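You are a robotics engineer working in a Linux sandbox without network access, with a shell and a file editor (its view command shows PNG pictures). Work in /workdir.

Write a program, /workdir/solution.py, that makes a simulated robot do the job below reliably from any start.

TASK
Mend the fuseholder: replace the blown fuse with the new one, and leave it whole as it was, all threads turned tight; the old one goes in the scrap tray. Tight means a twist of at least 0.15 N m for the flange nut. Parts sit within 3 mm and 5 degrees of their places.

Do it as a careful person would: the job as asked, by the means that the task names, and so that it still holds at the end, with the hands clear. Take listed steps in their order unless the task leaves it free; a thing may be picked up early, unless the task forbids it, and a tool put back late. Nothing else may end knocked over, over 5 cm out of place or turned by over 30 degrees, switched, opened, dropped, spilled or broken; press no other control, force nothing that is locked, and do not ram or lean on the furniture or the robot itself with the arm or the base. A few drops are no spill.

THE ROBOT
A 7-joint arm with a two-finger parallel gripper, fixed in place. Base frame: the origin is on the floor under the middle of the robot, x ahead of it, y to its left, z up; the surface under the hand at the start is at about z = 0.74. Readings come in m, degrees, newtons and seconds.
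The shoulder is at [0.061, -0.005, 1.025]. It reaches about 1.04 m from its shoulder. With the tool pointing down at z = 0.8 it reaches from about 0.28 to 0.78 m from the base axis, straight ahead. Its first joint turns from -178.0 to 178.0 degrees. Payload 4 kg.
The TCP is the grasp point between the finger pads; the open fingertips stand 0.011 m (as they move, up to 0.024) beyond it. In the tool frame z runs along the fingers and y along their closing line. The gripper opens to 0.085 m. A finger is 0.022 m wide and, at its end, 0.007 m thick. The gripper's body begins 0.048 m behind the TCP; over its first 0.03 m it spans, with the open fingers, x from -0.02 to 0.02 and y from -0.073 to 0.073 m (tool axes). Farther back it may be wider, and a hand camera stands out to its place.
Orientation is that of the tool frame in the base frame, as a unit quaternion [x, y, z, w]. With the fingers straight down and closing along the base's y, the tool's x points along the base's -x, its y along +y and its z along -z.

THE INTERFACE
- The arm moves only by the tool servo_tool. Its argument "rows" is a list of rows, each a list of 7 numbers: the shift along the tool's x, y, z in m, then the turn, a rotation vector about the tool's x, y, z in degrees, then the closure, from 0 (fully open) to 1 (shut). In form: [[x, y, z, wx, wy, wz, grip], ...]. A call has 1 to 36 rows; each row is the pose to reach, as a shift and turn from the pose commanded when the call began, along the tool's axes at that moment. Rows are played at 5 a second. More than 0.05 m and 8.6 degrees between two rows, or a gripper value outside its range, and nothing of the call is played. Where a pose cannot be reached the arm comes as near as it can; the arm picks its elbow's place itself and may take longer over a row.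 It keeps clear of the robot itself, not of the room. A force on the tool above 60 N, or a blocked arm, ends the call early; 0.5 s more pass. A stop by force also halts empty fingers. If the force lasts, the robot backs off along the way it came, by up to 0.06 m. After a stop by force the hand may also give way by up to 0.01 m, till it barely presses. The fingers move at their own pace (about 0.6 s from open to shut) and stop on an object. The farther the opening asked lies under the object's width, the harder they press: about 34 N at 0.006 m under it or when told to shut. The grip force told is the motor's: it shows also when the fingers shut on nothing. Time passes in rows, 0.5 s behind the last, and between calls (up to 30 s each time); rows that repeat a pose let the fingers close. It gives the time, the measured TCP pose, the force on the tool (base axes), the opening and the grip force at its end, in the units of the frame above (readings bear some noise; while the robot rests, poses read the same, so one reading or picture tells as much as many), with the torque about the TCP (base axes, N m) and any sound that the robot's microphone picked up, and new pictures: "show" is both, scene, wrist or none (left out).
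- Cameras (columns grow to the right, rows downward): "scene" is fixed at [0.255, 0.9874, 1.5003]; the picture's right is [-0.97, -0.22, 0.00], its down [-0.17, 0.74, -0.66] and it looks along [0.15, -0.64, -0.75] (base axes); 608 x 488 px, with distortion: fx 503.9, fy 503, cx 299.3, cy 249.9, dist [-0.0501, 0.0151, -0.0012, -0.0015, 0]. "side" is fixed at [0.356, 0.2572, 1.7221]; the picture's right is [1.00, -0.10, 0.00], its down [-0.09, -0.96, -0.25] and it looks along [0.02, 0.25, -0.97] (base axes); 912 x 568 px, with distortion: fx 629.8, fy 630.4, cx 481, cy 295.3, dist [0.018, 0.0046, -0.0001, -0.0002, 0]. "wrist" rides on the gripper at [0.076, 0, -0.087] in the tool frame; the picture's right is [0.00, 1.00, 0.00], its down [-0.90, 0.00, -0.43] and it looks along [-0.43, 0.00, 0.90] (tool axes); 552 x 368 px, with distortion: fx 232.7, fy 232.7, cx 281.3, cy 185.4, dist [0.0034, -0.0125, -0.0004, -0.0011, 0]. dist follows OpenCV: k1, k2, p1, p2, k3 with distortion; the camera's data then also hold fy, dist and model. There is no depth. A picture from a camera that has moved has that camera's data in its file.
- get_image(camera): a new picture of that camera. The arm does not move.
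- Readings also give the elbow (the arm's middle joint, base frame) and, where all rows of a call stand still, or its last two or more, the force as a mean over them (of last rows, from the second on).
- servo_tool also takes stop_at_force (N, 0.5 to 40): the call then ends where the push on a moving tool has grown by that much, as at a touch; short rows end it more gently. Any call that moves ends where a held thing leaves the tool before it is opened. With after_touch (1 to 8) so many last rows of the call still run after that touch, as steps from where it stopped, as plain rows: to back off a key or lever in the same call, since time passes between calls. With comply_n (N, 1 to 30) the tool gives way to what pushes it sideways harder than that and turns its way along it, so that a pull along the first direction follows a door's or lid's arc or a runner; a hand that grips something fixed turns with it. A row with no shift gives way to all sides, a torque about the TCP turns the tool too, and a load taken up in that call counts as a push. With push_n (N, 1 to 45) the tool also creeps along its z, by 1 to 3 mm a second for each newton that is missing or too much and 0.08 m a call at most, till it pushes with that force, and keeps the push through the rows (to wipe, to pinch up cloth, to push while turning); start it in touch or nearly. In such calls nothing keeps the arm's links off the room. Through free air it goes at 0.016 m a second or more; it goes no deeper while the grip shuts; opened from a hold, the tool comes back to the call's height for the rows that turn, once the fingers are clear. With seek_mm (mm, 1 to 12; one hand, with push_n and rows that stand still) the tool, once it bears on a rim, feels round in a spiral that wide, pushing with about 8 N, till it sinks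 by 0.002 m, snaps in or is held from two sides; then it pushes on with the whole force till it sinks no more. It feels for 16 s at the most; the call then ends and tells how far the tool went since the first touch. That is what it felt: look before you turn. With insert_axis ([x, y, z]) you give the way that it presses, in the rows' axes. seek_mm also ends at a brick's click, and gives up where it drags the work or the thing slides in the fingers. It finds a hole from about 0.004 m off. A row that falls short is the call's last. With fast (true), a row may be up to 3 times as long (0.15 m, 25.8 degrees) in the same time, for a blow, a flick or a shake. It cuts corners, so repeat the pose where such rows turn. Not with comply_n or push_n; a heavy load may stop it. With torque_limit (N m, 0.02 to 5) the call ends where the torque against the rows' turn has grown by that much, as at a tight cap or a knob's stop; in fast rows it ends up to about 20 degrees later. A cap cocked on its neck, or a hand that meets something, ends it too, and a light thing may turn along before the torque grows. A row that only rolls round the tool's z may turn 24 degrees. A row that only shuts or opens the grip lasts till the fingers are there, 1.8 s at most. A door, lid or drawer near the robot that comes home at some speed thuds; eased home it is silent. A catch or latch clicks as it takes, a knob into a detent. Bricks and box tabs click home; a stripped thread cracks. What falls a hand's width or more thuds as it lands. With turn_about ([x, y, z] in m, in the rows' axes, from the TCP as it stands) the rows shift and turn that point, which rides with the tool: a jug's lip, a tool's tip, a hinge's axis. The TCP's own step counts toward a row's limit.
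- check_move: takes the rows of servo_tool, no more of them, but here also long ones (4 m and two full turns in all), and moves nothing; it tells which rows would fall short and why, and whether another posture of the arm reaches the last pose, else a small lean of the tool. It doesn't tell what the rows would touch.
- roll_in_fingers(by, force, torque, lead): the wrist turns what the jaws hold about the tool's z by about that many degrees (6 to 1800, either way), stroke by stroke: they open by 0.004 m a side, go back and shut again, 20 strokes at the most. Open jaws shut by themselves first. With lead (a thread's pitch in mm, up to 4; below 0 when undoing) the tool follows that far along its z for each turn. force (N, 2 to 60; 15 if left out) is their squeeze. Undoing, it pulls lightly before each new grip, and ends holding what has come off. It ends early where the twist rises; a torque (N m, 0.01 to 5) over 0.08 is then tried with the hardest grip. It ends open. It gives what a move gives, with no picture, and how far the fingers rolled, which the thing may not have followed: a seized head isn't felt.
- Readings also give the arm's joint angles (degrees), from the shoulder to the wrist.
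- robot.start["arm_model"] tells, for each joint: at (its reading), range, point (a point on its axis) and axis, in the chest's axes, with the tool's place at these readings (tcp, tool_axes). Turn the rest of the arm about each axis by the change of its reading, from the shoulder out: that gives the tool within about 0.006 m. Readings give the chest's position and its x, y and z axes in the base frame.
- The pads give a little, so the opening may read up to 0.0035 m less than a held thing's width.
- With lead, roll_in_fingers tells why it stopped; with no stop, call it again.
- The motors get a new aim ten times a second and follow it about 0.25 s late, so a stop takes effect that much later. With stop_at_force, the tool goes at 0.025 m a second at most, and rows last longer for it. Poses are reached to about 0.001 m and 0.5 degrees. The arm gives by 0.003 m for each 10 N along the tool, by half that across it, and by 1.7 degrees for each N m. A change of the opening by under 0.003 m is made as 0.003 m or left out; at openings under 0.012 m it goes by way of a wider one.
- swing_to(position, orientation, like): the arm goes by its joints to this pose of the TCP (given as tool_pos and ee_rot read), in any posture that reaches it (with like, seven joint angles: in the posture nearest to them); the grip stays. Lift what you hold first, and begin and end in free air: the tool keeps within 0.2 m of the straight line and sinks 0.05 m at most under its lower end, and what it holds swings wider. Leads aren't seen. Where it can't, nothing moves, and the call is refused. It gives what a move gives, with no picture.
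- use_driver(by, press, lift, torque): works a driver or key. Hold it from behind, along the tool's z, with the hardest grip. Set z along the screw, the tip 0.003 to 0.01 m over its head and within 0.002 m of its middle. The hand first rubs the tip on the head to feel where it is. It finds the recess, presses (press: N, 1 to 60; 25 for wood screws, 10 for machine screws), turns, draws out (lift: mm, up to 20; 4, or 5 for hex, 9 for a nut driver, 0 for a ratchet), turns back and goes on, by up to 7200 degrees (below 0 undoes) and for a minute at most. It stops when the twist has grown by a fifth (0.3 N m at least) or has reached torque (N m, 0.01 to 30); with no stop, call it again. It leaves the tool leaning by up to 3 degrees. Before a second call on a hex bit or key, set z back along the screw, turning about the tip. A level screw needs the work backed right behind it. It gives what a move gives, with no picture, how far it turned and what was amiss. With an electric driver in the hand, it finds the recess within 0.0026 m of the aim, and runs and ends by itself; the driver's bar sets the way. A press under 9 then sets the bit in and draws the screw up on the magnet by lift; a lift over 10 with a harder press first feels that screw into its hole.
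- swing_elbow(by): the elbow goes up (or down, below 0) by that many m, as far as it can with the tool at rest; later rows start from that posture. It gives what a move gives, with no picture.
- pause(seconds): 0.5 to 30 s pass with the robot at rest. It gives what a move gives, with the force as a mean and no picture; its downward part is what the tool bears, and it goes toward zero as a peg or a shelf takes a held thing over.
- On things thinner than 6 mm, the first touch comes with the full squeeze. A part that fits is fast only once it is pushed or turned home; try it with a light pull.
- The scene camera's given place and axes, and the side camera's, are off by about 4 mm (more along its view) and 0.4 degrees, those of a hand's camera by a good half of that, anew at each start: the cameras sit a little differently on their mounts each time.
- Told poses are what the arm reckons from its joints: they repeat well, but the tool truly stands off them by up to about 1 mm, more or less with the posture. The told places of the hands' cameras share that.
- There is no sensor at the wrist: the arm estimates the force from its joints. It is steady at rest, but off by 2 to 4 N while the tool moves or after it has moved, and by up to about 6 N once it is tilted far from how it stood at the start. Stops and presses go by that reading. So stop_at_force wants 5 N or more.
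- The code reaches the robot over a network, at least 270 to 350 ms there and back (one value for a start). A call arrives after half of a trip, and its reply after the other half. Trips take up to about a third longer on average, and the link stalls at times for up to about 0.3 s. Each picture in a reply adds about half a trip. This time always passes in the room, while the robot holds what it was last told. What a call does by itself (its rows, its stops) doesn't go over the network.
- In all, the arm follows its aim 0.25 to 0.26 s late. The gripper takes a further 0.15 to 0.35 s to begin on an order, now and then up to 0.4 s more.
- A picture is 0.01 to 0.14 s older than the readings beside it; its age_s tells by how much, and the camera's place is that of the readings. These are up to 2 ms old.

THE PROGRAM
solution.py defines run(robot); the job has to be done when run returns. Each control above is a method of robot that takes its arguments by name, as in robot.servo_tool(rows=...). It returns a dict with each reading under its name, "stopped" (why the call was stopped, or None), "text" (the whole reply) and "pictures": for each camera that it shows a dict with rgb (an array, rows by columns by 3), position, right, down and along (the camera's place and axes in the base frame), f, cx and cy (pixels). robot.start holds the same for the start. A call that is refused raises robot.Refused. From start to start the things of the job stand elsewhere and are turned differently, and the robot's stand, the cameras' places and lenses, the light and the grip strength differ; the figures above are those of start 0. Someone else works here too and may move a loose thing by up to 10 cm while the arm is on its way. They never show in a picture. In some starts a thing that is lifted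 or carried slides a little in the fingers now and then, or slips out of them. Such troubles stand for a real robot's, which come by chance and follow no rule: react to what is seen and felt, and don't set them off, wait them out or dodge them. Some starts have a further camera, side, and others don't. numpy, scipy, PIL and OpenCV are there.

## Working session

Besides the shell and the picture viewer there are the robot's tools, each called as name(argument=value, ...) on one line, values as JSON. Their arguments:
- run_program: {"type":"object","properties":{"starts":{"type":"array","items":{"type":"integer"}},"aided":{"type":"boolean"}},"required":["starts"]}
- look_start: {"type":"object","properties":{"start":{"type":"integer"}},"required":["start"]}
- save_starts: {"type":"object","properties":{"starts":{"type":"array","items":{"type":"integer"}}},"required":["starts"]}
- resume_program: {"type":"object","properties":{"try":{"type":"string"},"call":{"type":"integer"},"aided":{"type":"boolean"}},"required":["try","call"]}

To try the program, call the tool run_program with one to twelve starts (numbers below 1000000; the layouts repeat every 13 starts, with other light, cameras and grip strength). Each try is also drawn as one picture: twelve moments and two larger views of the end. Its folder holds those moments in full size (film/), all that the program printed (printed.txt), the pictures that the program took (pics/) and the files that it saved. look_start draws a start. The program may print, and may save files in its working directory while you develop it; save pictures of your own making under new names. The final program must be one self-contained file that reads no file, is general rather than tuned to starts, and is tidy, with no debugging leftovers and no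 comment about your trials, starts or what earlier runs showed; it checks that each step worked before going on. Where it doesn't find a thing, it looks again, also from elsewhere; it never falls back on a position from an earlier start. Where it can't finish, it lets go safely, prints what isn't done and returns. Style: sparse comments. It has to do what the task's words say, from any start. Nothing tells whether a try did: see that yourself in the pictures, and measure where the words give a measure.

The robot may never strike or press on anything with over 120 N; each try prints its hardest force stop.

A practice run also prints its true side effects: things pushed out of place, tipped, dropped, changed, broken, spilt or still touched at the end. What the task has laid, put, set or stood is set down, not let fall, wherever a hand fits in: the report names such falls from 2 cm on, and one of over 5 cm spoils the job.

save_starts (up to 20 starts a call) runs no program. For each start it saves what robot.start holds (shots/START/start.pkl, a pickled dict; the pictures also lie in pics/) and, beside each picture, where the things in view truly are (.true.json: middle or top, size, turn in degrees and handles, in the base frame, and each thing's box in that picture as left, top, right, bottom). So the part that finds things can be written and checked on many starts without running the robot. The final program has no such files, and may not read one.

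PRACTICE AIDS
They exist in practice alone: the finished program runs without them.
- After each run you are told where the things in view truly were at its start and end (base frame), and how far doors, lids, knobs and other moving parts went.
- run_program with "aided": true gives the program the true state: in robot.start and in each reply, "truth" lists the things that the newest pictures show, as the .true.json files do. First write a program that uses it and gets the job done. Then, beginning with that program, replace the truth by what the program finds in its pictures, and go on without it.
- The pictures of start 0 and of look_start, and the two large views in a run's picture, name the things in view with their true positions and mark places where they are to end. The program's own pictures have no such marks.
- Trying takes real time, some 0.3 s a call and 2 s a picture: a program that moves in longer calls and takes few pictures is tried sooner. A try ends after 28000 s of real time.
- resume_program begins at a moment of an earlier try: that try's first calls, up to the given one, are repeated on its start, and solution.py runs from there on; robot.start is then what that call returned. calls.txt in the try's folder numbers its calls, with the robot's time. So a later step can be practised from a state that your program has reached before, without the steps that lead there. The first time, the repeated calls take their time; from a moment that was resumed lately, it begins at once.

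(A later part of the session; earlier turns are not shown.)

```bash
cd /workdir; cut -c1-260 runs/019_start0/log.txt | grep -v "play 33" | head -230
```

```text
   0.0 > survey
   3.7    play 1 [] at [ 182.4 -118.2  278.    44.    -0.1    0. ] err [0.  0.1 0. ] F [0.  0.  0.1] Mz -0.02 op 85.3 gf 0.1  
   6.0    play 7 [] at [  -0.6 -149.9  225.7    0.2    0.1   -0.1] err [-0.4  0.5  0.7] F [ 0.1 -0.3  0. ] Mz -0.08 op 85.3 gf 0.0  
   7.0    play 1 ['show'] at [  -0.2 -150.2  225.4    0.1   -0.    -0.1] err [-0.3  0.   0.4] F [ 0.1 -0.5 -0.2] Mz -0.09 op 85.3 gf 0.1  
   7.0   LOOK 1 new fus [-198.9   35.5  -15. ] y70 t0 | flange  [-32.6   2.9  23. ] y-1 t0 | flange  [29.7  1.8 23. ] y-1 t0 | amber c [-1.4  2.4 10. ] y-1 t0 | blown f [-1.4  2.4 19. ] y-1 t0 | scrap t [260.7 -48.9 -15. ] y8 t0
   7.0   fit 1 from [ -0.   0.   0. 360.   0.   0.] to [  0.3   1.9  -0.4 359.2  -0.   -0. ] share 0.98
  10.5    play 12 [] at [ -0.1 -49.3 145.1 -90.3  -0.2  -0.1] err [0.5 0.5 0.1] F [-0.5 -1.   0.1] Mz 0.05 op 85.3 gf 0.1  
  11.5    play 1 ['show'] at [  0.4 -49.6 145.3 -90.1  -0.1  -0. ] err [0.6 0.  0.3] F [-0.3 -1.2  0.3] Mz 0.04 op 85.3 gf 0.1  
  11.5   LOOK 2 new fus [-199.6   30.9  -14.6] y71 t0 | flange  [-32.8   0.6  23.4] y-0 t0 | flange  [29.4  0.4 23.4] y-0 t0 | amber c [-1.7  0.5 10.4] y-0 t0 | blown f [-1.7  0.5 19.4] y-0 t0 | scrap t [261.2 -47.1 -14.6] y9 t0
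  11.5   fit 2 from [ -0.   0.   0. 360.  -0.  -0.] to [ -2.3   0.6   0.2 359.9  -0.   -0. ] share 0.89
  15.0    play 12 [] at [  -0.3  -40.7  134.7 -180.2   -0.1   -0.3] err [-0.8 -0.3 -0.3] F [ 0.6 -0.1 -1.2] Mz 0.03 op 85.3 gf 0.1  
  15.9    play 1 ['show'] at [   0.1  -39.9  134.7 -180.1   -0.1   -0.3] err [ 0.1  0.  -0.3] F [ 0.6 -0.2 -0.6] Mz 0.01 op 85.3 gf 0.0  
  15.9   LOOK 3 new fus [-197.4   30.1  -14.9] y71 t0 | flange  [-30.6  -0.   23.1] y-0 t0 | flange  [31.7 -0.2 23.1] y-0 t0 | amber c [ 0.5 -0.1 10.1] y-0 t0 | blown f [ 0.5 -0.1 19.1] y-0 t0 | scrap t [263.5 -47.4 -14.9] y9 t0
  15.9   fit 3 from [  0.   0.   0. 360.  -0.  -0.] to [  0.3  -0.    0.1 359.9  -0.   -0. ] share 0.92
  21.1    play 20 [] at [ -0.4 -22.5 135.3 -23.3  -0.3  -0.1] err [-0.2  0.3  0.4] F [-0.5 -0.5  0.5] Mz -0.05 op 85.3 gf 0.2  
  22.5    play 3 [] at [ -0.5 -20.2 134.2   0.   -0.3  -0.1] err [-0.6  0.2 -0.8] F [-0.5 -0.6 -0.4] Mz 0.0 op 85.3 gf 0.2  
  23.5    play 1 ['show'] at [ -1.  -20.4 134.7  -0.1  -0.3  -0. ] err [-1.   0.4 -0.3] F [-0.5 -0.7 -0.7] Mz 0.0 op 85.3 gf 0.1  
  23.5   LOOK 4 new fus [-197.7   29.8  -15. ] y71 t0 | flange  [-30.9  -0.1  23. ] y-0 t0 | flange  [31.4 -0.1 23. ] y-0 t0 | amber c [ 0.2 -0.1 10. ] y-0 t0 | blown f [ 0.2 -0.1 19. ] y-0 t0 | scrap t [263.3 -47.  -15. ] y9 t0
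  23.5   fit 4 from [ -0.   0.   0. 360.  -0.  -0.] to [  0.   -0.2   0.1 360.   -0.   -0.1] share 0.93
  23.5 > sight nut driver
  23.5 < sight [218.  104.3 -15.   44.9   0.    0. ]
  23.5 > sight scrap tray
  23.5 < sight [265.9 -43.4 -15.  188.9   0.    0. ]
  23.5 > sight new fuse
  23.5 < sight [-196.9   30.3  -15.    74.9    0.     0. ]
  28.3    play 1 [] at [ -1.  -20.1 134.5  -0.1  -0.3  -0. ] err [ 0.1  0.  -0.1] F [-0.5 -0.7 -0.7] Mz -0.02 op 0.0 gf 27.4  
  28.3 > probe 0 46.0
  29.9    play 4 [] at [ 0.1  0.  77.8 -0.   0.  -0.3] err [ 0.1 -0.1 -0.4] F [ 0.7 -0.2 -0.2] Mz 0.14 op 0.0 gf 27.1  
  32.2    play 10 ['stop_at_force'] at [ 0.1  0.2 70.4 -0.   0.  -0.3] err [ 0.2  0.1 10.2] F [-0.1  0.   0.9] Mz 0.11 op 0.0 gf 24.6 stopped in row 8: the force on the tool changed by as much as was asked; the commanded pos 
  33.8    play 6 ['stop_at_force'] at [ 0.   0.2 70.4 -0.   0.  -0.3] err [ 0.1  0.1 10.2] F [-0.2  0.   0.7] Mz 0.09 op 0.0 gf 24.2 stopped in row 4: the force on the tool changed by as much as was asked; the commanded pos 
  35.0    play 2 [] at [ 0.4  0.1 82.3 -0.1  0.  -0.3] err [ 0.2 -0.3 -0.1] F [ 0.4  0.4 -1.2] Mz -0.01 op 0.0 gf 27.0  
  35.0 < probe 0.8013
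  35.0   fit 4 from [  0.    0.    0.2 360.    0.    0. ] to [  0.   -0.    0.2 360.    0.   -0. ] share 0.93
  35.0 < survey None
  35.0 > take_cover_off
  36.7    play 1 [] at [ 1.2 -0.3 81.8 -0.   0.3  0. ] err [ 0.6 -1.2 -0.4] F [ 1.   0.6 -0.7] Mz 0.08 op 60.9 gf 0.0  
  37.7    play 1 [] at [-0.2 -0.2 86.6 -0.  -0.   0.3] err [-0.3 -0.1 -0.4] F [ 1.  -0.2 -0.5] Mz 0.01 op 60.9 gf 0.1  
  38.7    play 1 ['show'] at [ 0.1 -0.1 86.8 -0.  -0.   0.3] err [-0.  -0.2 -0.2] F [ 0.9 -0.1 -0.5] Mz 0.0 op 60.9 gf 0.0  
  38.7   LOOK 5 new fus [-197.8   30.1  -15.3] y71 t0 | flange  [-30.9   0.2  22.7] y-0 t0 | flange  [31.3  0.1 22.7] y-0 t0 | amber c [0.2 0.1 9.7] y-0 t0 | blown f [ 0.2  0.1 18.7] y-0 t0 | scrap t [263.1 -47.  -15.3] y9 t0
  38.7 > grasp cover 32
  39.8    play 1 [] at [ 0.7  0.  86.7 -0.   0.3 -0.1] err [ 0.5 -0.5 -0.1] F [ 0.6 -0.6  0. ] Mz 0.0 op 60.9 gf 0.0  
  42.6    play 9 ['stop_at_force'] at [ 0.2 -0.6 41.4 -0.   0.3 -0.1] err [-0.3 -0.6 -0.6] F [-1.1 -0.7 -0.1] Mz 0.06 op 60.9 gf 0.0  
  44.7    play 1 [] at [ 0.   0.2 42.2 -0.   0.3  0. ] err [0.2 0.1 0.2] F [-0.9  1.9 -0.2] Mz 0.0 op 43.3 gf 33.4  
  44.7 < grasp None
  46.2    play 4 [] at [ 0.2 -0.6 56.8 -0.   0.3  0. ] err [-0.3 -0.6 -0.2] F [-0.4 -0.1 -0.8] Mz -0.13 op 43.3 gf 33.5  heard: pop
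  46.2 > set_down cover
  48.5    play 7 [] at [  -0.2 -116.1   31.    -0.     0.3    0. ] err [-0.9 -0.6 -0.2] F [ 0.1 -0.4 -0.6] Mz 0.02 op 43.3 gf 33.1  
  50.8    play 8 ['stop_at_force'] at [   0.7 -115.4   17.    -0.     0.3    0. ] err [ 0.2 -0.8  7.8] F [ 0.4 -1.1  0. ] Mz 0.09 op 43.3 gf 33.8 stopped in row 8: the force on the tool changed by as much as was asked; the commanded pos 
  52.2    play 3 ['stop_at_force'] at [   0.6 -115.2   17.    -0.     0.3    0. ] err [ 0.3 -0.6  7.8] F [ 0.3 -0.7  0.3] Mz 0.13 op 43.3 gf 33.5 stopped in row 3: the force on the tool changed by as much as was asked; the commanded pos 
  53.4    play 1 [] at [   0.6 -115.3   17.    -0.     0.3    0. ] err [-0.1  0.   0. ] F [ 0.4 -0.8  0.1] Mz 0.14 op 56.5 gf 0.0  
  55.2    play 5 [] at [   0.6 -115.3   62.2   -0.     0.3    0.1] err [-0.1  0.   0.2] F [ 0.2  0.7 -1.4] Mz -0.11 op 56.5 gf 0.1  
  55.2 < set_down None
  56.6    play 1 [] at [   0.3 -115.2   62.    -0.     0.3    0. ] err [-0.2  0.2  0. ] F [ 0.2  0.8 -1.5] Mz -0.12 op 85.3 gf 0.0  
  60.2    play 14 [] at [ -0.7 -30.2  85.  -89.9  -0.1  -0. ] err [-0.6  0.4  0. ] F [ 1.1  0.6 -0.8] Mz -0.06 op 85.3 gf 0.0  
  61.1    play 1 ['show'] at [ -0.7 -30.   85.2 -89.8  -0.1  -0. ] err [-0.5  0.5  0.2] F [ 1.1  0.5 -0.8] Mz -0.06 op 85.3 gf 0.0  
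  61.1   LOOK 6 new fus [-197.8   30.1  -15.3] y71 t0 | flange  [-30.9   0.2  22.7] y-0 t0 | flange  [31.3  0.1 22.7] y-0 t0 | amber c [   0.7 -115.2  -15.3] y-0 t0 | blown f [ 0.2  0.1 18.7] y-0 t0 | scrap t [263.1 -47.  -15.3] y9 t0
  64.9    play 14 [] at [ 0.3  0.7 84.5 -0.1  0.   0.1] err [ 0.7  0.2 -0.5] F [ 0.4  0.  -0.6] Mz 0.11 op 85.3 gf 0.1  
  65.9    play 1 ['show'] at [ 0.3  0.5 84.5 -0.1  0.1 -0. ] err [ 0.6  0.1 -0.5] F [ 0.4  0.  -0.6] Mz 0.11 op 85.3 gf 0.1  
  65.9   LOOK 7 new fus [-197.8   30.1  -15.3] y71 t0 | flange  [-30.9   0.2  22.7] y-0 t0 | flange  [31.3  0.1 22.7] y-0 t0 | amber c [   0.7 -115.2  -15.3] y-0 t0 | blown f [ 0.2  0.1 18.7] y-0 t0 | scrap t [263.1 -47.  -15.3] y9 t0
  65.9   fit 6 from [  0.   0.   0. 360.   0.  -0.] to [  0.1   0.1  -0.  359.8   0.   -0.1] share 0.92
  65.9 < take_cover_off None
  65.9 > take_nut_off -1
  67.8    play 1 [] at [ 0.2  0.4 84.5  0.   0.1 -0. ] err [0. 0. 0.] F [ 0.3  0.1 -0.6] Mz 0.1 op 16.0 gf 0.1  
  70.0    play 7 [] at [-35.5   2.   72.1 -30.    0.1   0.2] err [-0.5 -0.2  0.3] F [-0.1 -0.3  0.1] Mz 0.13 op 16.0 gf 0.2  
  71.0    play 1 ['show'] at [-35.3   1.9  72.3 -30.    0.1   0.2] err [-0.4 -0.4  0.5] F [-0.1 -0.4  0. ] Mz 0.12 op 16.0 gf 0.0  
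  71.0   LOOK 8 new fus [-198.    29.4  -15.3] y71 t0 | flange  [-31.1  -0.1  22.7] y0 t0 | flange  [31.1  0.  22.7] y0 t0 | amber c [   0.9 -115.3  -15.3] y0 t0 | blown f [ 0.  -0.  18.7] y0 t0 | scrap t [263.1 -46.4 -15.3] y9 t0
  72.9    play 5 ['stop_at_force'] at [-35.6   2.2  53.  -30.    0.1   0.1] err [-0.4 -0.  -0.8] F [-0.3  0.3 -1. ] Mz 0.0 op 16.0 gf 0.0  
  83.5    play 30 [] at [-35.6   2.9  53.8 -30.1   0.    0. ] err [ 0.1  0.5 -0.4] F [1.1 0.3 0.2] Mz 0.15 op 16.0 gf 0.1  
  93.9    play 30 [] at [-35.3   2.6  54.3 -30.4   0.1  -0.1] err [ 0.1 -0.  -0.3] F [0.7 0.1 0.6] Mz 0.08 op 16.0 gf 0.0  
 104.2    play 30 [] at [-35.6   2.6  55.4 -30.2   0.1  -0.1] err [-0.1  0.3  0.5] F [ 0.3 -0.1  0.4] Mz -0.08 op 16.0 gf 0.0  
 114.0    play 30 [] at [-35.5   2.6  55.6 -30.2  -0.1  -0.2] err [-0.   0.2  0.3] F [-0.1  0.6  0.7] Mz 0.06 op 16.0 gf 0.0  
 124.2    play 30 [] at [-35.5   2.6  56.1 -29.8  -0.1  -0.2] err [-0.1  0.2  0.4] F [ 0.4 -0.2 -0.1] Mz 0.05 op 16.0 gf 0.1  
 134.6    play 30 [] at [-35.    3.1  56.1 -30.1   0.    0. ] err [0.6 0.2 0. ] F [ 0.8 -0.8  0.7] Mz -0.04 op 16.0 gf 0.1  
 144.5    play 30 [] at [-35.5   2.6  56.3 -30.2  -0.1   0.1] err [-0.1  0.2 -0.2] F [ 1.5 -0.1  0. ] Mz -0.02 op 16.0 gf 0.0  
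 154.9    play 30 [] at [-35.8   2.6  57.6 -30.2   0.1  -0.2] err [-0.3  0.4  0.7] F [ 0.6 -0.8  0.2] Mz -0.06 op 16.0 gf 0.1  
 165.3    play 30 [] at [-35.4   2.3  57.6 -30.1  -0.    0.2] err [-0.2 -0.1  0.4] F [ 0.7 -0.4  1. ] Mz -0.06 op 16.0 gf 0.1  
 175.4    play 30 [] at [-35.5   2.8  57.6 -30.1  -0.   -0.3] err [ 0.1  0.4 -0. ] F [ 0.2  1.  -0.3] Mz 0.01 op 16.0 gf 0.0  
 186.0    play 30 [] at [-35.3   2.6  57.8 -30.1   0.2   0. ] err [ 0.1  0.1 -0.2] F [ 0.7 -0.6  0.4] Mz -0.02 op 16.0 gf 0.0  
 187.4    play 1 [] at [-35.    2.8  57.7 -30.    0.1   0.1] err [ 0.5 -0.  -0.3] F [2.  0.1 0.3] Mz 0.01 op 10.1 gf 33.4  
 187.4 > comes_up
 188.4    play 1 [] at [-35.    2.8  57.8 -30.    0.1   0.1] err [ 0.5 -0.  -5.2] F [ 4.7  2.9 -7.7] Mz 0.02 op 10.1 gf 34.0  
 189.4    play 1 [] at [-35.    2.8  57.8 -30.    0.1   0.1] err [ 0.5 -0.  -0.2] F [3.  0.5 0.3] Mz 0.0 op 10.1 gf 33.5  
 189.4 < comes_up False
 199.3    play 30 [] at [-35.5   2.6  58.4 -30.   -0.1  -0.2] err [-0.1  0.2  0. ] F [ 0.9 -0.1  1.1] Mz -0.07 op 16.0 gf 0.1  
 200.7    play 1 [] at [-35.1   2.8  58.3 -29.8  -0.1   0.1] err [ 0.4  0.1 -0.1] F [2.9 0.7 1.2] Mz -0.07 op 10.1 gf 34.1  
 200.7 > comes_up
 201.7    play 1 [] at [-35.1   2.8  58.3 -29.8  -0.1  -0.1] err [ 0.4  0.1 -5.1] F [ 5.1  3.4 -6.3] Mz -0.06 op 10.1 gf 33.9  
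 202.7    play 1 [] at [-35.1   2.8  58.3 -29.8  -0.1  -0.1] err [ 0.4  0.1 -0.1] F [3.5 1.  1.2] Mz -0.03 op 10.1 gf 33.8  
 202.7 < comes_up False
 212.8    play 30 [] at [-35.5   2.4  58.8 -30.    0.1   0.2] err [-0.2  0.1  0.4] F [ 0.3 -0.1  0.2] Mz 0.09 op 15.5 gf 0.0  
 214.0    play 1 [] at [-35.2   2.9  58.8 -30.    0.1   0.2] err [0.4 0.2 0.4] F [1.7 0.2 0. ] Mz 0.04 op 10.7 gf 33.9  
 214.0 > comes_up
 215.7    play 1 [] at [-34.4   3.   63.3 -30.    0.1   0.1] err [ 1.  -0.3 -0.1] F [ 0.9 -0.7 -1. ] Mz 0.11 op 10.5 gf 34.1  
 215.7 < comes_up True
 217.9    play 3 [] at [-35.4   2.   71.2 -30.    0.1   0.2] err [-0.4 -0.3 -0.2] F [ 1.3 -0.3 -1.5] Mz -0.02 op 10.1 gf 33.8  
 217.9 > set_down ('nut', -1)
 220.3    play 8 [] at [-90.2 -36.1  42.9   0.1   0.    0.1] err [-0.2  0.1 -0.1] F [ 1.  -1.   0.1] Mz 0.08 op 10.1 gf 33.6  
 222.7    play 8 ['stop_at_force'] at [-90.  -36.5  28.6   0.    0.    0.1] err [-0.3 -0.3  7.6] F [ 1.  -0.6  0.4] Mz 0.06 op 10.1 gf 33.8 stopped in row 8: the force on the tool changed by as much as was asked; the commanded pos 
 224.1    play 3 ['stop_at_force'] at [-90.1 -36.3  28.6   0.    0.    0.1] err [-0.2 -0.1  7.6] F [ 1.  -0.4  0.4] Mz 0.03 op 10.1 gf 34.1 stopped in row 3: the force on the tool changed by as much as was asked; the commanded pos 
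 225.5    play 1 [] at [-90.1 -36.2  28.6   0.    0.    0.1] err [0.  0.1 0. ] F [ 1.  -0.4 -0.1] Mz 0.04 op 23.1 gf 0.2  
 227.3    play 5 [] at [-89.4 -36.5  73.9   0.    0.    0.1] err [ 0.3 -0.6  0.3] F [-0.4  0.3 -1.6] Mz -0.11 op 23.1 gf 0.0  
 227.3 < set_down None
 227.3 < take_nut_off None
 227.3 > take_nut_off 1
 228.5    play 1 [] at [-89.6 -36.5  73.5   0.    0.    0.1] err [ 0.2 -0.5 -0.1] F [-0.3  0.4 -1.6] Mz -0.11 op 16.0 gf 0.0  
 230.8    play 8 [] at [ 35.9  -2.6  71.5 -30.1  -0.2  -0.4] err [ 0.3 -0.5 -0.3] F [ 1.6 -0.2  0. ] Mz 0.02 op 16.0 gf 0.1  
 231.8    play 1 ['show'] at [ 35.7  -2.6  71.8 -30.   -0.2  -0.3] err [ 0.2 -0.4  0. ] F [ 1.5 -0.1 -0.2] Mz 0.04 op 16.0 gf 0.0  
 231.8   LOOK 9 new fus [-198.    29.4  -15.3] y71 t0 | flange  [-84.8 -36.9  -0.3] y88 t0 | flange  [31.1  0.  22.7] y0 t0 | amber c [   0.9 -115.3  -15.3] y0 t0 | blown f [ 0.  -0.  18.7] y0 t0 | scrap t [263.1 -46.4 -15.3] y9 t0
 233.8    play 5 ['stop_at_force'] at [ 35.   -1.6  53.7 -30.   -0.3   0.2] err [ 0.4  0.8 -0.1] F [ 0.7  0.  -0.9] Mz 0.07 op 16.0 gf 0.2  
 244.3    play 30 [] at [ 34.6  -1.7  54.8 -30.2  -0.1   0.2] err [0.  1.  0.6] F [-0.4 -0.2 -0.7] Mz 0.06 op 16.0 gf 0.0  
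 254.6    play 30 [] at [ 34.8  -1.9  55.1 -30.1   0.1   0.1] err [0.  0.8 0.5] F [ 0.7  0.1 -0.8] Mz -0.04 op 16.0 gf 0.1  
 264.5    play 30 [] at [ 34.8  -1.7  55.7 -30.1   0.1   0.1] err [0.2 0.9 0.8] F [ 0.7 -0.4  0.5] Mz -0.07 op 16.0 gf 0.0  
 275.1    play 30 [] at [ 34.7  -2.   55.5 -30.    0.    0.3] err [-0.1  0.8  0.2] F [0.9 0.5 1.3] Mz -0.04 op 16.0 gf 0.1  
 285.9    play 30 [] at [ 35.   -2.2  55.7 -30.1  -0.    0.2] err [-0.1  0.4 -0. ] F [ 0.4 -0.2  0.6] Mz 0.01 op 16.0 gf 0.0  
 295.8    play 30 [] at [ 35.2  -1.7  56.6 -30.   -0.1   0.2] err [0.4 0.6 0.5] F [-1.  -0.1  0. ] Mz -0.02 op 16.0 gf 0.0  
 306.1    play 30 [] at [ 34.7  -2.2  56.7 -30.1  -0.    0.3] err [-0.3  0.6  0.2] F [ 0.  -0.6 -0.8] Mz -0.02 op 16.0 gf 0.1  
 316.7    play 30 [] at [ 34.8  -1.5  57.7 -30.1  -0.    0.3] err [0.3 1.  0.8] F [ 1.2  0.4 -0.1] Mz 0.12 op 16.0 gf 0.1  
 326.4    play 30 [] at [ 34.9  -2.   58.1 -30.4  -0.    0.2] err [0.  0.6 0.9] F [0.5 0.  0.2] Mz -0.09 op 16.0 gf 0.1  
 336.8    play 30 [] at [ 35.   -2.5  57.6 -30.1  -0.    0.2] err [-0.3  0.2 -0. ] F [ 0.8  0.2 -1.1] Mz 0.01 op 16.0 gf 0.0  
 347.2    play 30 [] at [ 34.8  -2.2  58.5 -30.1   0.1   0.2] err [-0.2  0.5  0.5] F [0.5 0.4 0.8] Mz -0.12 op 16.0 gf 0.0  
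 348.6    play 1 [] at [ 34.9  -2.2  58.6 -30.    0.1   0.2] err [-0.1  0.5  0.6] F [0.5 0.3 0.7] Mz -0.12 op 10.1 gf 33.8  
 348.6 > comes_up
 349.6    play 1 [] at [ 34.9  -2.2  58.6 -30.   -0.    0.2] err [-0.1  0.5 -4.4] F [ 2.1  2.2 -5.7] Mz -0.14 op 10.1 gf 34.0  
 350.6    play 1 [] at [ 34.9  -2.2  58.6 -30.    0.1   0.1] err [-0.1  0.5  0.6] F [0.4 0.2 0.7] Mz -0.15 op 10.1 gf 34.4  
 350.6 < comes_up False
 360.5    play 30 [] at [ 35.4  -1.7  58.7 -30.2   0.1   0.2] err [0.6 0.5 0.3] F [ 0.3 -0.5  0.1] Mz 0.08 op 16.0 gf 0.1  
 361.9    play 1 [] at [ 35.2  -2.2  58.3 -30.1  -0.    0.2] err [ 0.1  0.3 -0.1] F [-0.6 -0.6  0.4] Mz 0.06 op 10.1 gf 34.2  
 361.9 > comes_up
 362.9    play 1 [] at [ 35.2  -2.2  58.4 -30.1  -0.    0.2] err [ 0.1  0.3 -5. ] F [ 1.6  1.9 -8.2] Mz 0.06 op 10.1 gf 34.0  
 363.9    play 1 [] at [ 35.2  -2.2  58.3 -30.1  -0.    0.2] err [ 0.1  0.3 -0.1] F [-0.2 -0.5  0.4] Mz 0.06 op 10.1 gf 33.9  
 363.9 < comes_up False
 374.3    play 30 [] at [ 34.8  -2.   58.9 -30.4   0.2   0. ] err [-0.1  0.7  0.5] F [0.9 0.2 0.6] Mz -0.02 op 16.0 gf 0.1  
 376.1    play 1 [] at [ 34.8  -2.1  58.6 -30.2   0.2   0. ] err [-0.1  0.6  0.2] F [0.9 0.3 0.8] Mz -0.02 op 10.1 gf 33.7  
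 376.1 > comes_up
 377.1    play 1 [] at [ 34.7  -2.5  63.3 -30.2   0.2   0. ] err [-0.5  0.4 -0.1] F [ 0.8 -0.3 -0.4] Mz -0.19 op 10.1 gf 34.1  
 377.1 < comes_up True
 378.4    play 3 [] at [ 35.3  -2.1  72.1 -30.2   0.2   0. ] err [0.2 0.3 0.7] F [0.7 0.5 0.1] Mz -0.14 op 10.1 gf 33.8  
 378.4 > set_down ('nut', 1)
 380.9    play 8 [] at [ 89.7 -35.8  42.8  -0.2  -0.3  -0. ] err [-0.1  0.3 -0.2] F [-0.1  0.4 -0.4] Mz 0.05 op 10.1 gf 33.4  
 383.2    play 8 ['stop_at_force'] at [ 89.7 -35.5  29.1  -0.2  -0.3  -0. ] err [0.1 0.6 8.1] F [ 1.2 -0.4  0.6] Mz 0.11 op 10.1 gf 33.8 stopped in row 8: the force on the tool changed by as much as was asked; the commanded pos 
 384.6    play 3 ['stop_at_force'] at [ 89.9 -35.1  29.1  -0.2  -0.1   0.1] err [0.5 0.7 8.1] F [0.9 1.1 1.1] Mz 0.09 op 10.1 gf 33.8 stopped in row 3: the force on the tool changed by as much as was asked; the commanded pos 
 386.0    play 1 [] at [ 89.7 -35.6  29.1   0.3  -0.2   0.2] err [-0.4 -0.2  0. ] F [0.7 1.  0.3] Mz 0.02 op 23.1 gf 0.1  
 387.8    play 5 [] at [ 89.8 -35.5  74.1   0.3  -0.1   0.3] err [-0.3 -0.2  0. ] F [-0.1  0.   0.3] Mz -0.28 op 23.1 gf 0.1  
 387.8 < set_down None
 387.8 < take_nut_off None
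 387.8 > scrap_old_fuse
 389.2    play 1 [] at [ 89.7 -35.4  73.9   0.3   0.2  -0.2] err [-0.3 -0.1 -0.2] F [0.2 0.5 0.5] Mz -0.21 op 39.9 gf 0.1  
 389.2 > locate scrap tray scrap tray 130
 392.0    play 10 [] at [266.1 -42.7 113.7   9.3   0.3   0. ] err [ 0.2 -0.1 -1.1] F [ 1.1  1.1 -0.7] Mz 0.05 op 39.9 gf 0.1  
 393.0    play 1 ['show'] at [265.8 -42.7 113.8   9.3   0.3   0. ] err [-0.   0.1 -1. ] F [ 1.1  1.1 -0.8] Mz 0.04 op 39.9 gf 0.1  
 393.0   LOOK 10 new fus [-198.    29.4  -15.3] y71 t0 | flange  [-84.8 -36.9  -0.3] y88 t0 | flange  [ 84.2 -36.   -0.3] y30 t0 | amber c [   0.9 -115.3  -15.3] y0 t0 | blown f [ 0.  -0.  18.7] y0 t0 | scrap t [263.1 -46.4 -15.3] y9 t0
 393.0   fit 1 from [262.5 -47.3 -15.2 189.1   0.    0. ] to [264.  -47.3 -15.4 188.7  -0.   -0. ] share 1.00
 394.2    play 1 [] at [264.4 -46.8 114.9   8.8   0.2  -0.1] err [0.7 0.1 0.3] F [ 1.1  0.9 -0.5] Mz 0.1 op 39.9 gf 0.1  
 395.2    play 1 ['show'] at [264.3 -46.8 115.1   8.8   0.4   0. ] err [0.6 0.2 0.5] F [ 1.2  1.  -0.6] Mz 0.08 op 39.9 gf 0.0  
 395.2   LOOK 11 new fus [-198.    29.4  -15.3] y71 t0 | flange  [-84.8 -36.9  -0.3] y88 t0 | flange  [ 84.2 -36.   -0.3] y30 t0 | amber c [   0.9 -115.3  -15.3] y0 t0 | blown f [ 0.  -0.  18.7] y0 t0 | scrap t [263.1 -46.4 -15.3] y9 t0
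 395.2   fit 1 from [264.  -47.3 -15.4 189.1   0.    0. ] to [264.2 -46.8 -15.4 188.7  -0.   -0. ] share 1.00
 395.2 < locate [264.2 -46.8 -15.4   8.7   0.    0. ]
 398.8    play 13 [] at [ 0.2  0.1 88.9  0.  -0.5  0.1] err [ 0.2 -0.  -2.1] F [ 0.6 -0.1 -0.1] Mz -0.07 op 39.9 gf 0.1  
 399.8    play 1 ['show'] at [ 0.2  0.2 88.9  0.  -0.5  0.1] err [ 0.3 -0.  -2.1] F [ 0.6 -0.1 -0.1] Mz -0.07 op 39.9 gf 0.1  
 399.8   LOOK 12 new fus [-198.    29.4  -15.3] y71 t0 | flange  [-84.8 -36.9  -0.3] y88 t0 | flange  [ 84.2 -36.   -0.3] y30 t0 | amber c [   0.9 -115.3  -15.3] y0 t0 | blown f [ 0.  -0.  18.7] y0 t0 | scrap t [263.1 -46.4 -15.3] y9 t0
 399.8 > grasp blown fuse 29
 400.9    play 1 [] at [ 0.3  0.1 88.9  0.   0.3  0. ] err [ 0.3 -0.1  0. ] F [ 0.4 -0.3  0. ] Mz 0.03 op 39.9 gf 0.0  
 403.5    play 9 ['stop_at_force'] at [ 0.7 -0.2 47.8  0.   0.3 -0.1] err [ 0.4 -0.6 -0.2] F [ 1.4 -0.6 -0.1] Mz 0.03 op 39.9 gf 0.0  
 404.9    play 1 [] at [ 0.6 -0.2 48.1  0.   0.3  0. ] err [ 0.3 -0.5  0.1] F [ 1.3 -0.4  0.1] Mz 0.06 op 22.1 gf 33.8  
 404.9 < grasp None
 406.9    play 6 [] at [-0.  -0.2 69.9  0.   0.3  0. ] err [-0.2 -0.1 -0.1] F [-0.1 -0.1 -0.5] Mz -0.08 op 22.1 gf 34.4  
 410.3    play 13 [] at [264.5 -47.2  58.1   8.5   0.4   0.1] err [-0.6 -0.1 -0.6] F [ 0.8 -0.3  0. ] Mz 0.06 op 22.1 gf 33.8  
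 410.3 > locate scrap tray scrap tray 110
 411.5    play 2 [] at [263.8 -47.6  94.6   8.6  -0.1  -0.2] err [-0.9 -0.3  0. ] F [ 0.1 -0.6 -1.2] Mz -0.05 op 22.1 gf 33.9  
 412.5    play 1 ['show'] at [264.  -47.5  94.5   8.5  -0.1  -0.2] err [-0.7 -0.4 -0.1] F [ 0.1 -0.6 -1.2] Mz -0.06 op 22.1 gf 33.6  
 412.5   LOOK 13 new fus [-198.    29.4  -15.3] y71 t0 | flange  [-84.8 -36.9  -0.3] y88 t0 | flange  [ 84.2 -36.   -0.3] y30 t0 | amber c [   0.9 -115.3  -15.3] y0 t0 | blown f [263.1 -47.8  64.7] y8 t0 | scrap t [263.1 -46.4 -15.3] y9 t0
 412.5   fit 1 from [248.4 -49.3 -15.4 189.1   0.    0. ] to [244.5 -49.7 -15.5 188.8   0.   -0. ] share 0.55
 412.5   fit 1 from [261.4 -46.8 -15.4 189.1   0.    0. ] to [264.  -46.8 -15.5 188.7   0.   -0. ] share 0.78
 412.5 < locate [264.  -46.8 -15.5   8.7   0.    0. ]
 412.5 > set_down blown fuse
 414.3    play 3 [] at [264.8 -46.6  31.8   9.1   0.3   0.1] err [ 0.2 -0.1  0.2] F [ 0.4 -0.8 -0.6] Mz 0.05 op 22.1 gf 33.8  
 416.7    play 8 ['stop_at_force'] at [264.3 -45.7  18.3   9.    0.4   0.1] err [0.5 0.9 8.7] F [ 0.2 -0.2 -0.5] Mz 0.07 op 22.1 gf 34.0 stopped in row 8: the force on the tool changed by as much as was asked; the commanded pos 
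 418.1    play 3 ['stop_at_force'] at [264.7 -45.7  18.2   9.    0.3   0.1] err [0.8 0.6 8.6] F [-0.3 -0.4  0. ] Mz 0.07 op 22.1 gf 33.8 stopped in row 3: the force on the tool changed by as much as was asked; the commanded pos 
 419.5    play 1 [] at [264.6 -45.6  18.2   9.    0.4   0.1] err [0.  0.1 0. ] F [-0.1 -0.1 -0.7] Mz 0.07 op 34.9 gf 0.1  
 421.3    play 5 [] at [264.8 -46.1  63.6   9.    0.3   0.1] err [-0.2 -0.4  0.4] F [ 0.7 -0.2 -1. ] Mz -0.09 op 34.9 gf 0.1  
 421.3 < set_down None
 421.3 < scrap_old_fuse None
 421.3 > fit_new_fuse
 422.7    play 1 [] at [264.7 -46.1  63.2   9.    0.3   0.1] err [-0.3 -0.3  0. ] F [ 0.7 -0.2 -1.1] Mz -0.09 op 42.0 gf 0.0  
 422.7 > locate new fuse new fuse 72.0 0.0
 428.3    play 20 [] at [-196.9   31.2   85.1   74.6   -0.1   -0.1] err [1.3 0.9 0.9] F [ 1.2 -0.7  0.2] Mz 0.04 op 42.0 gf 0.0  
 429.2    play 1 [] at [-196.9   31.6   59.4   74.6   -0.2   -0.1] err [1.6 1.2 2.6] F [0.1 0.  1.3] Mz -0.16 op 42.0 gf 0.0  
 431.0    play 1 ['show'] at [-197.1   31.1   57.4   74.6    0.1    0. ] err [1.1 0.9 0.6] F [ 0.7 -0.1 -0.3] Mz -0.07 op 42.0 gf 0.1  
 431.0   LOOK 14 new fus [-198.    29.4  -15.3] y71 t0 | flange  [-84.8 -36.9  -0.3] y88 t0 | flange  [ 84.2 -36.   -0.3] y30 t0 | amber c [   0.9 -115.3  -15.3] y0 t0 | blown f [263.8 -45.7 -11.3] y9 t0
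 431.0   fit 1 from [-196.6   31.6  -15.2   75.1    0.     0. ] to [-197.6   30.4  -15.2   70.6    0.    -0. ] share 0.97
 432.2    play 1 [] at [-197.3   30.6   55.8   70.9    0.1    0. ] err [ 0.3 -0.1 -1. ] F [0.2 0.2 0.3] Mz 0.03 op 42.0 gf 0.0  
 433.2    play 1 ['show'] at [-197.3   30.4   55.9   71.1    0.1    0. ] err [ 0.2 -0.2 -0.9] F [0.2 0.2 0.2] Mz 0.01 op 42.0 gf 0.0  
 433.2   LOOK 15 new fus [-198.    29.4  -15.3] y71 t0 | flange  [-84.8 -36.9  -0.3] y88 t0 | flange  [ 84.2 -36.   -0.3] y30 t0 | amber c [   0.9 -115.3  -15.3] y0 t0 | blown f [263.8 -45.7 -11.3] y9 t0
 433.2   fit 1 from [-197.1   32.4  -15.2   75.1    0.     0. ] to [-197.2   30.5  -15.2   70.6    0.    -0. ] share 0.96
 433.2 < locate [-197.2   30.5  -15.2   70.6    0.     0. ]
 433.2 > grasp new fuse 27 0.0
 434.4    play 1 [] at [-197.3   30.4   55.8   70.6    0.1    0. ] err [-0.1 -0.  -0.1] F [0.5 0.3 0.1] Mz 0.0 op 42.0 gf 0.0  
 437.0    play 9 ['stop_at_force'] at [-197.4   30.5   11.6   70.6    0.1   -0.1] err [-0.1  0.1 -0.2] F [0.  0.  0.2] Mz 0.11 op 42.0 gf 0.0  
 439.1    play 1 [] at [-197.1   30.4   12.1   70.5   -0.2   -0.2] err [ 0.  -0.1  0.3] F [ 0.2 -0.5  0. ] Mz -0.02 op 22.1 gf 34.0  
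 439.1 < grasp None
 440.6    play 4 [] at [-197.6   30.7   27.3   70.5   -0.3   -0.1] err [-0.1  0.4  0.5] F [ 0.  -0.5 -0.9] Mz -0.1 op 22.1 gf 33.5  
 440.6 > insert 22 6
 444.0    play 13 [] at [ 0.1 -1.2 69.6 -0.2 -0.2  0.2] err [-0.8 -1.   1.3] F [-0.6 -0.2 -0.8] Mz 0.01 op 22.1 gf 34.0  
 444.0 > check_hold
 445.0    play 1 ['show'] at [-0.4 -1.2 69.4 -0.2 -0.2  0.2] err [-1.1 -0.6  1.1] F [-0.6 -0.2 -0.8] Mz 0.03 op 22.1 gf 34.1  
 445.0   LOOK 16 new fus [-1.4 -1.4 41.7] y0 t0 | flange  [-84.8 -36.9  -0.3] y88 t0 | flange  [ 84.2 -36.   -0.3] y30 t0 | amber c [   0.9 -115.3  -15.3] y0 t0 | blown f [263.8 -45.7 -11.3] y9 t0 | scrap t [263.1 -46.4 -15.3] y9 t0
 445.0   fit 1 from [-0.4 -1.1 42.1 -0.2  0.   0.2] to [-0.2 -1.4 42.1 -0.2 -0.2  0.2] share 0.64
 445.0 < check_hold None
 446.2    play 1 [] at [ 0.   0.1 65.7 -0.2 -0.2  0.1] err [ 0.1  0.  -0.6] F [-0.3 -0.3 -0.1] Mz 0.12 op 22.1 gf 34.5  
 449.8    play 15 ['stop_at_force'] at [ 1.   0.3 46.  -0.1 -0.2  0.2] err [ 0.9 -0.5  7.7] F [ 1.5 -0.3  0.2] Mz 0.04 op 22.1 gf 33.8 stopped in row 14: the force on the tool changed by as much as was asked; the commanded po 
 451.4    play 4 ['stop_at_force'] at [ 0.9  0.1 46.  -0.1 -0.3 -0. ] err [ 0.7 -0.6  7.7] F [ 1.6 -1.3  0.2] Mz 0.02 op 22.1 gf 34.1 stopped in row 4: the force on the tool changed by as much as was asked; the commanded pos 
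 451.4 < insert None
 452.8    play 1 [] at [-0.4  0.4 46.   0.  -0.3 -0. ] err [-0.7  1.1  0. ] F [ 1.4  0.6 -0.2] Mz -0.05 op 34.9 gf 0.1  
 454.6    play 5 [] at [-0.6  0.3 91.5  0.  -0.3 -0. ] err [-0.9  1.2  0.5] F [ 0.6 -0.5  0. ] Mz -0.13 op 34.9 gf 0.1  
 454.6 < fit_new_fuse None
 454.6 > put_nut_on -1
 456.0    play 1 [] at [-0.7  0.5 91.3 -0.1 -0.6 -0.2] err [-0.8  1.4  0.3] F [ 0.7 -0.2  0. ] Mz -0.11 op 30.0 gf 0.0  
 456.0 > locate nut ('nut', -1) 74.0 5.0
 458.0    play 6 [] at [-91.6 -36.4  73.8   0.4  -0.1  -0.1] err [-1.4  0.9 -0.2] F [-0.1  0.6  0.7] Mz 0.17 op 30.0 gf 0.1  
 459.0    play 1 ['show'] at [-91.2 -36.4  73.9   0.4  -0.2  -0.2] err [-1.1  0.6 -0.1] F [-0.1  0.5  0.7] Mz 0.15 op 30.0 gf 0.0  
 459.0   LOOK 17 new fus [ 0.  -0.  18.7] y0 t0 | flange  [-84.8 -36.9  -0.3] y88 t0 | flange  [ 84.2 -36.   -0.3] y30 t0 | amber c [   0.9 -115.3  -15.3] y0 t0 | blown f [263.8 -45.7 -11.3] y9 t0 | scrap t [263.1 -46.4 -15.3] y9 t0
 459.0   fit 1 from [-85.  -36.8   0.   45.1   0.    0. ] to [-84.8 -36.7   0.   45.1  -0.   -0. ] share 0.93
 459.0 < locate [-84.8 -36.7   0.    0.    0.    0. ]
 459.0 > grasp nut 29 5.0
 460.2    play 1 [] at [-89.4 -35.8  74.   -0.1  -0.2  -0.2] err [0.9 0.3 0.1] F [0.  0.5 0.2] Mz 0.09 op 30.0 gf 0.1  
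 462.8    play 9 ['stop_at_force'] at [-89.7 -35.9  29.5  -0.1   0.3   0. ] err [0.6 0.5 0.5] F [ 0.4  0.5 -0.1] Mz 0.19 op 30.0 gf 0.1  
 464.2    play 1 [] at [-89.7 -36.4  29.2  -0.1   0.3   0. ] err [0.3 0.1 0.2] F [0.5 0.1 0.2] Mz 0.2 op 10.1 gf 33.8  
 464.2 < grasp None
 465.8    play 4 [] at [-90.1 -36.3  44.6  -0.1   0.3   0. ] err [0.1 0.5 0.6] F [-0.2  0.9 -1.1] Mz -0.07 op 10.1 gf 33.4  
 465.8 > insert 14 2.5
```

```bash
cd /workdir && grep -v "play" runs/019_start5/log.txt | cut -c1-260 | tail -50
```

```text
  69.9   fit 6 from [ -0.   0.   0. 360.  -0.  -0.] to [ -0.7   0.1  -0.  360.3  -0.1  -0. ] share 0.93
  69.9 < take_cover_off None
  69.9 > take_nut_off -1
  75.3   LOOK 8 new fus [-271.6  -34.6  -14.9] y46 t0 | flange  [-30.6   0.   23.1] y-0 t0 | flange  [30.4 -0.  23.1] y-0 t0 | amber c [  -1.7 -115.   -14.9] y-1 t0 | blown f [-0.6  0.  19.1] y-0 t0 | scrap t [ 188.2 -127.2  -14.9] y25 t0
 194.8 > comes_up
 197.7 < comes_up False
 210.2 > comes_up
 212.4 < comes_up False
 224.3 > comes_up
 225.3 < comes_up True
 226.8 > set_down ('nut', -1)
 236.4 < set_down None
 236.4 < take_nut_off None
 236.4 > take_nut_off 1
 241.2   LOOK 9 new fus [-271.6  -34.6  -14.9] y46 t0 | flange  [-84.6 -35.9   0.1] y30 t0 | flange  [30.4 -0.  23.1] y-0 t0 | amber c [  -1.7 -115.   -14.9] y-1 t0 | blown f [-0.6  0.  19.1] y-0 t0 | scrap t [ 188.2 -127.2  -14.9] y25 t0
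 360.0 > comes_up
 362.2 < comes_up False
 373.5 > comes_up
 375.6 < comes_up False
 387.1 > comes_up
 388.2 < comes_up True
 389.6 > set_down ('nut', 1)
 399.4 < set_down None
 399.4 < take_nut_off None
 399.4 > scrap_old_fuse
 400.8 > locate scrap tray scrap tray 130
 404.4   LOOK 10 new fus [-271.6  -34.6  -14.9] y46 t0 | flange  [-84.6 -35.9   0.1] y30 t0 | flange  [ 84.4 -36.1   0.1] y30 t0 | amber c [  -1.7 -115.   -14.9] y-1 t0 | blown f [-0.6  0.  19.1] y-0 t0 | scrap t [ 188.2 -127.2  -14.9] y25 t0
 404.4   fit 1 from [ 188.2 -126.9  -16.7  203.9    0.     0. ] to [ 189.4 -127.   -16.6  204.6    0.    -0. ] share 1.00
 404.4 < locate [ 189.4 -127.   -16.6   24.6    0.     0. ]
 408.9   LOOK 11 new fus [-271.6  -34.6  -14.9] y46 t0 | flange  [-84.6 -35.9   0.1] y30 t0 | flange  [ 84.4 -36.1   0.1] y30 t0 | amber c [  -1.7 -115.   -14.9] y-1 t0 | blown f [-0.6  0.  19.1] y-0 t0 | scrap t [ 188.2 -127.2  -14.9] y25 t0
 408.9 > grasp blown fuse 29
 414.6 < grasp None
 419.9 > locate scrap tray scrap tray 110
 422.3   LOOK 12 new fus [-271.6  -34.6  -14.9] y46 t0 | flange  [-84.6 -35.9   0.1] y30 t0 | flange  [ 84.4 -36.1   0.1] y30 t0 | amber c [  -1.7 -115.   -14.9] y-1 t0 | blown f [ 188.2 -127.2   64.1] y25 t0 | scrap t [ 188.2 -127.2  -14.9] y25 t0
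 422.3   fit 1 from [ 178.4 -131.9  -16.6  203.9    0.     0. ] to [ 178.4 -131.8  -16.5  204.6    0.    -0. ] share 0.63
 425.0   LOOK 13 new fus [-271.6  -34.6  -14.9] y46 t0 | flange  [-84.6 -35.9   0.1] y30 t0 | flange  [ 84.4 -36.1   0.1] y30 t0 | amber c [  -1.7 -115.   -14.9] y-1 t0 | blown f [ 178.2 -132.2   64.1] y25 t0 | scrap t [ 188.2 -127.2  -14.9] y25 t0
 425.0   fit 1 from [ 171.1 -135.   -16.5  203.9    0.     0. ] to [ 172.9 -134.   -16.4  204.6    0.    -0. ] share 0.59
 425.0   fit 1 from [ 186.4 -127.8  -16.5  203.9    0.     0. ] to [ 189.1 -126.6  -16.4  204.6   -0.     0. ] share 0.73
 427.9   LOOK 14 new fus [-271.6  -34.6  -14.9] y46 t0 | flange  [-84.6 -35.9   0.1] y30 t0 | flange  [ 84.4 -36.1   0.1] y30 t0 | amber c [  -1.7 -115.   -14.9] y-1 t0 | blown f [ 188.3 -126.2   64.1] y25 t0 | scrap t [ 188.2 -127.2  -14.9] y25 t0
 427.9   fit 1 from [ 178.1 -131.4  -16.4  203.9    0.     0. ] to [ 178.7 -131.5  -16.3  204.6    0.    -0. ] share 0.62
 430.7   LOOK 15 new fus [-271.6  -34.6  -14.9] y46 t0 | flange  [-84.6 -35.9   0.1] y30 t0 | flange  [ 84.4 -36.1   0.1] y30 t0 | amber c [  -1.7 -115.   -14.9] y-1 t0 | blown f [ 178.2 -132.2   65.1] y25 t0 | scrap t [ 188.2 -127.2  -14.9] y25 t0
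 430.7   fit 1 from [ 171.4 -134.7  -16.3  203.9    0.     0. ] to [ 171.8 -134.6  -16.3  204.6    0.     0. ] share 0.59
 430.7   fit 1 from [ 186.8 -127.5  -16.3  203.9    0.     0. ] to [ 189.3 -126.7  -16.3  204.6    0.    -0. ] share 0.71
 433.7   LOOK 16 new fus [-271.6  -34.6  -14.9] y46 t0 | flange  [-84.6 -35.9   0.1] y30 t0 | flange  [ 84.4 -36.1   0.1] y30 t0 | amber c [  -1.7 -115.   -14.9] y-1 t0 | blown f [ 188.2 -127.2   65.1] y25 t0 | scrap t [ 188.2 -127.2  -14.9] y25 t0
 433.7   fit 1 from [ 178.3 -131.5  -16.3  203.9    0.     0. ] to [ 178.9 -131.7  -16.2  204.6    0.    -0. ] share 0.62
 436.4   LOOK 17 new fus [-271.6  -34.6  -14.9] y46 t0 | flange  [-84.6 -35.9   0.1] y30 t0 | flange  [ 84.4 -36.1   0.1] y30 t0 | amber c [  -1.7 -115.   -14.9] y-1 t0 | blown f [ 177.2 -132.2   64.1] y25 t0 | scrap t [ 188.2 -127.2  -14.9] y25 t0
 436.4   fit 1 from [ 171.6 -134.9  -16.2  203.9    0.     0. ] to [ 173.6 -133.9  -16.2  204.6    0.     0. ] share 0.58
 436.4   fit 1 from [ 186.9 -127.7  -16.2  203.9    0.     0. ] to [ 189.8 -126.5  -16.2  204.5   -0.     0. ] share 0.74
 436.4 !  locate Trouble the scrap tray could not be located
 436.4 END holder [585.   69.4 754.9 -89.9   0.    0. ] mount [ 1.4  0.8  2.3  0.  -0.2  0.1] cpu 7
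```

```bash
cd /workdir && sed -n '/insert 14/,$p' runs/019_start0/log.txt | cut -c1-200 | head -24; grep -h "stopped" runs/019_start0/calls.txt | head -2; tail -3 runs/019_start0/calls.txt | cut -c1-300; nproc
```

```text
 465.8 > insert 14 2.5
 468.2    play 8 [] at [-34.7  -2.   72.3  29.8   0.3  -0. ] err [ 0.7 -0.1 -0.3] F [ 0.8  0.4 -0.2] Mz -0.02 op 10.1 gf 33.5  
 468.2 > check_hold
 469.1    play 1 ['show'] at [-34.9  -2.   72.8  29.7   0.2  -0. ] err [0.5 0.  0.2] F [ 0.8  0.5 -0.2] Mz -0.03 op 10.1 gf 33.7  
 469.1   LOOK 18 new fus [ 0.  -0.  18.7] y0 t0 | flange  [-31.1  -0.1  43.7] y-62 t1 | flange  [ 84.2 -36.   -0.3] y30 t0 | amber c [   0.9 -115.3  -15.3] y0 t0 | blown f [263.8 -45.7 -11.3] y9 t0 | 
 469.1   fit 1 from [-30.6   0.4  43.6  29.7  -0.   -0. ] to [-30.6   0.4  44.8  29.7  -0.   -0. ] share 0.25
 469.1 < check_hold None
 470.4    play 1 [] at [-35.6  -2.9  70.2  30.2   0.3  -0. ] err [-0.6 -0.1 -0.4] F [ 1.2  0.5 -0.3] Mz -0.04 op 10.1 gf 33.7  
 473.1    play 11 ['stop_at_force'] at [-34.6  -2.5  58.5  30.1   0.2  -0. ] err [ 0.4 -0.5  7.9] F [ 1.9 -1.   0.2] Mz -0.04 op 10.1 gf 33.7 stopped in row 10: the force on the tool changed by as muc
 474.6    play 4 ['stop_at_force'] at [-34.7  -2.4  58.5  30.1   0.2  -0. ] err [ 0.4 -0.4  7.9] F [ 1.9 -1.   0.2] Mz -0.05 op 10.1 gf 33.3 stopped in row 4: the force on the tool changed by as much 
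 474.6 < insert None
 476.7    play 6 [] at [-34.8   2.9  58.4 -29.8   0.   -0.2] err [ 0.2  0.3 -0.1] F [ 2.6 -1.5  0.1] Mz 0.06 op 10.1 gf 34.0  
 476.7 > comes_up
 477.7    play 1 [] at [-34.8   2.8  58.4 -29.8   0.   -0.2] err [ 0.1  0.3 -5.1] F [ 4.4  0.8 -7.5] Mz 0.08 op 10.1 gf 33.5  
 478.7    play 1 [] at [-34.8   3.   58.4 -29.8  -0.1  -0.2] err [ 0.2  0.4 -0.1] F [ 2.7 -1.5  0.3] Mz 0.06 op 10.1 gf 33.7  
 478.7 < comes_up False
 480.1    play 1 [] at [-36.1   2.6  58.3 -29.8   0.4  -0.2] err [-1.   1.  -0.2] F [0.6 0.1 0.6] Mz 0.09 op 16.0 gf 0.1  
 482.5    play 8 [] at [-35.9  -1.9  57.7  30.1   0.2  -0. ] err [0.  0.8 0.3] F [ 1.5  0.5 -1.2] Mz 0.01 op 16.0 gf 0.1  
 482.5    play 22 [] at [-35.9  -1.9  57.7  30.1   0.2  -0. ] err [0.  0.8 0.5] F [ 1.5  0.5 -1.2] Mz 0.01 op 16.0 gf 0.1  
Traceback (most recent call last):
  File "solution.py", line 838, in run
    _run(robot)
    ~~~~^^^^^^^
  File "solution.py", line 767, in run
149 478.7 s servo_tool
150 480.1 s servo_tool
151 482.5 s servo_tool
2
```

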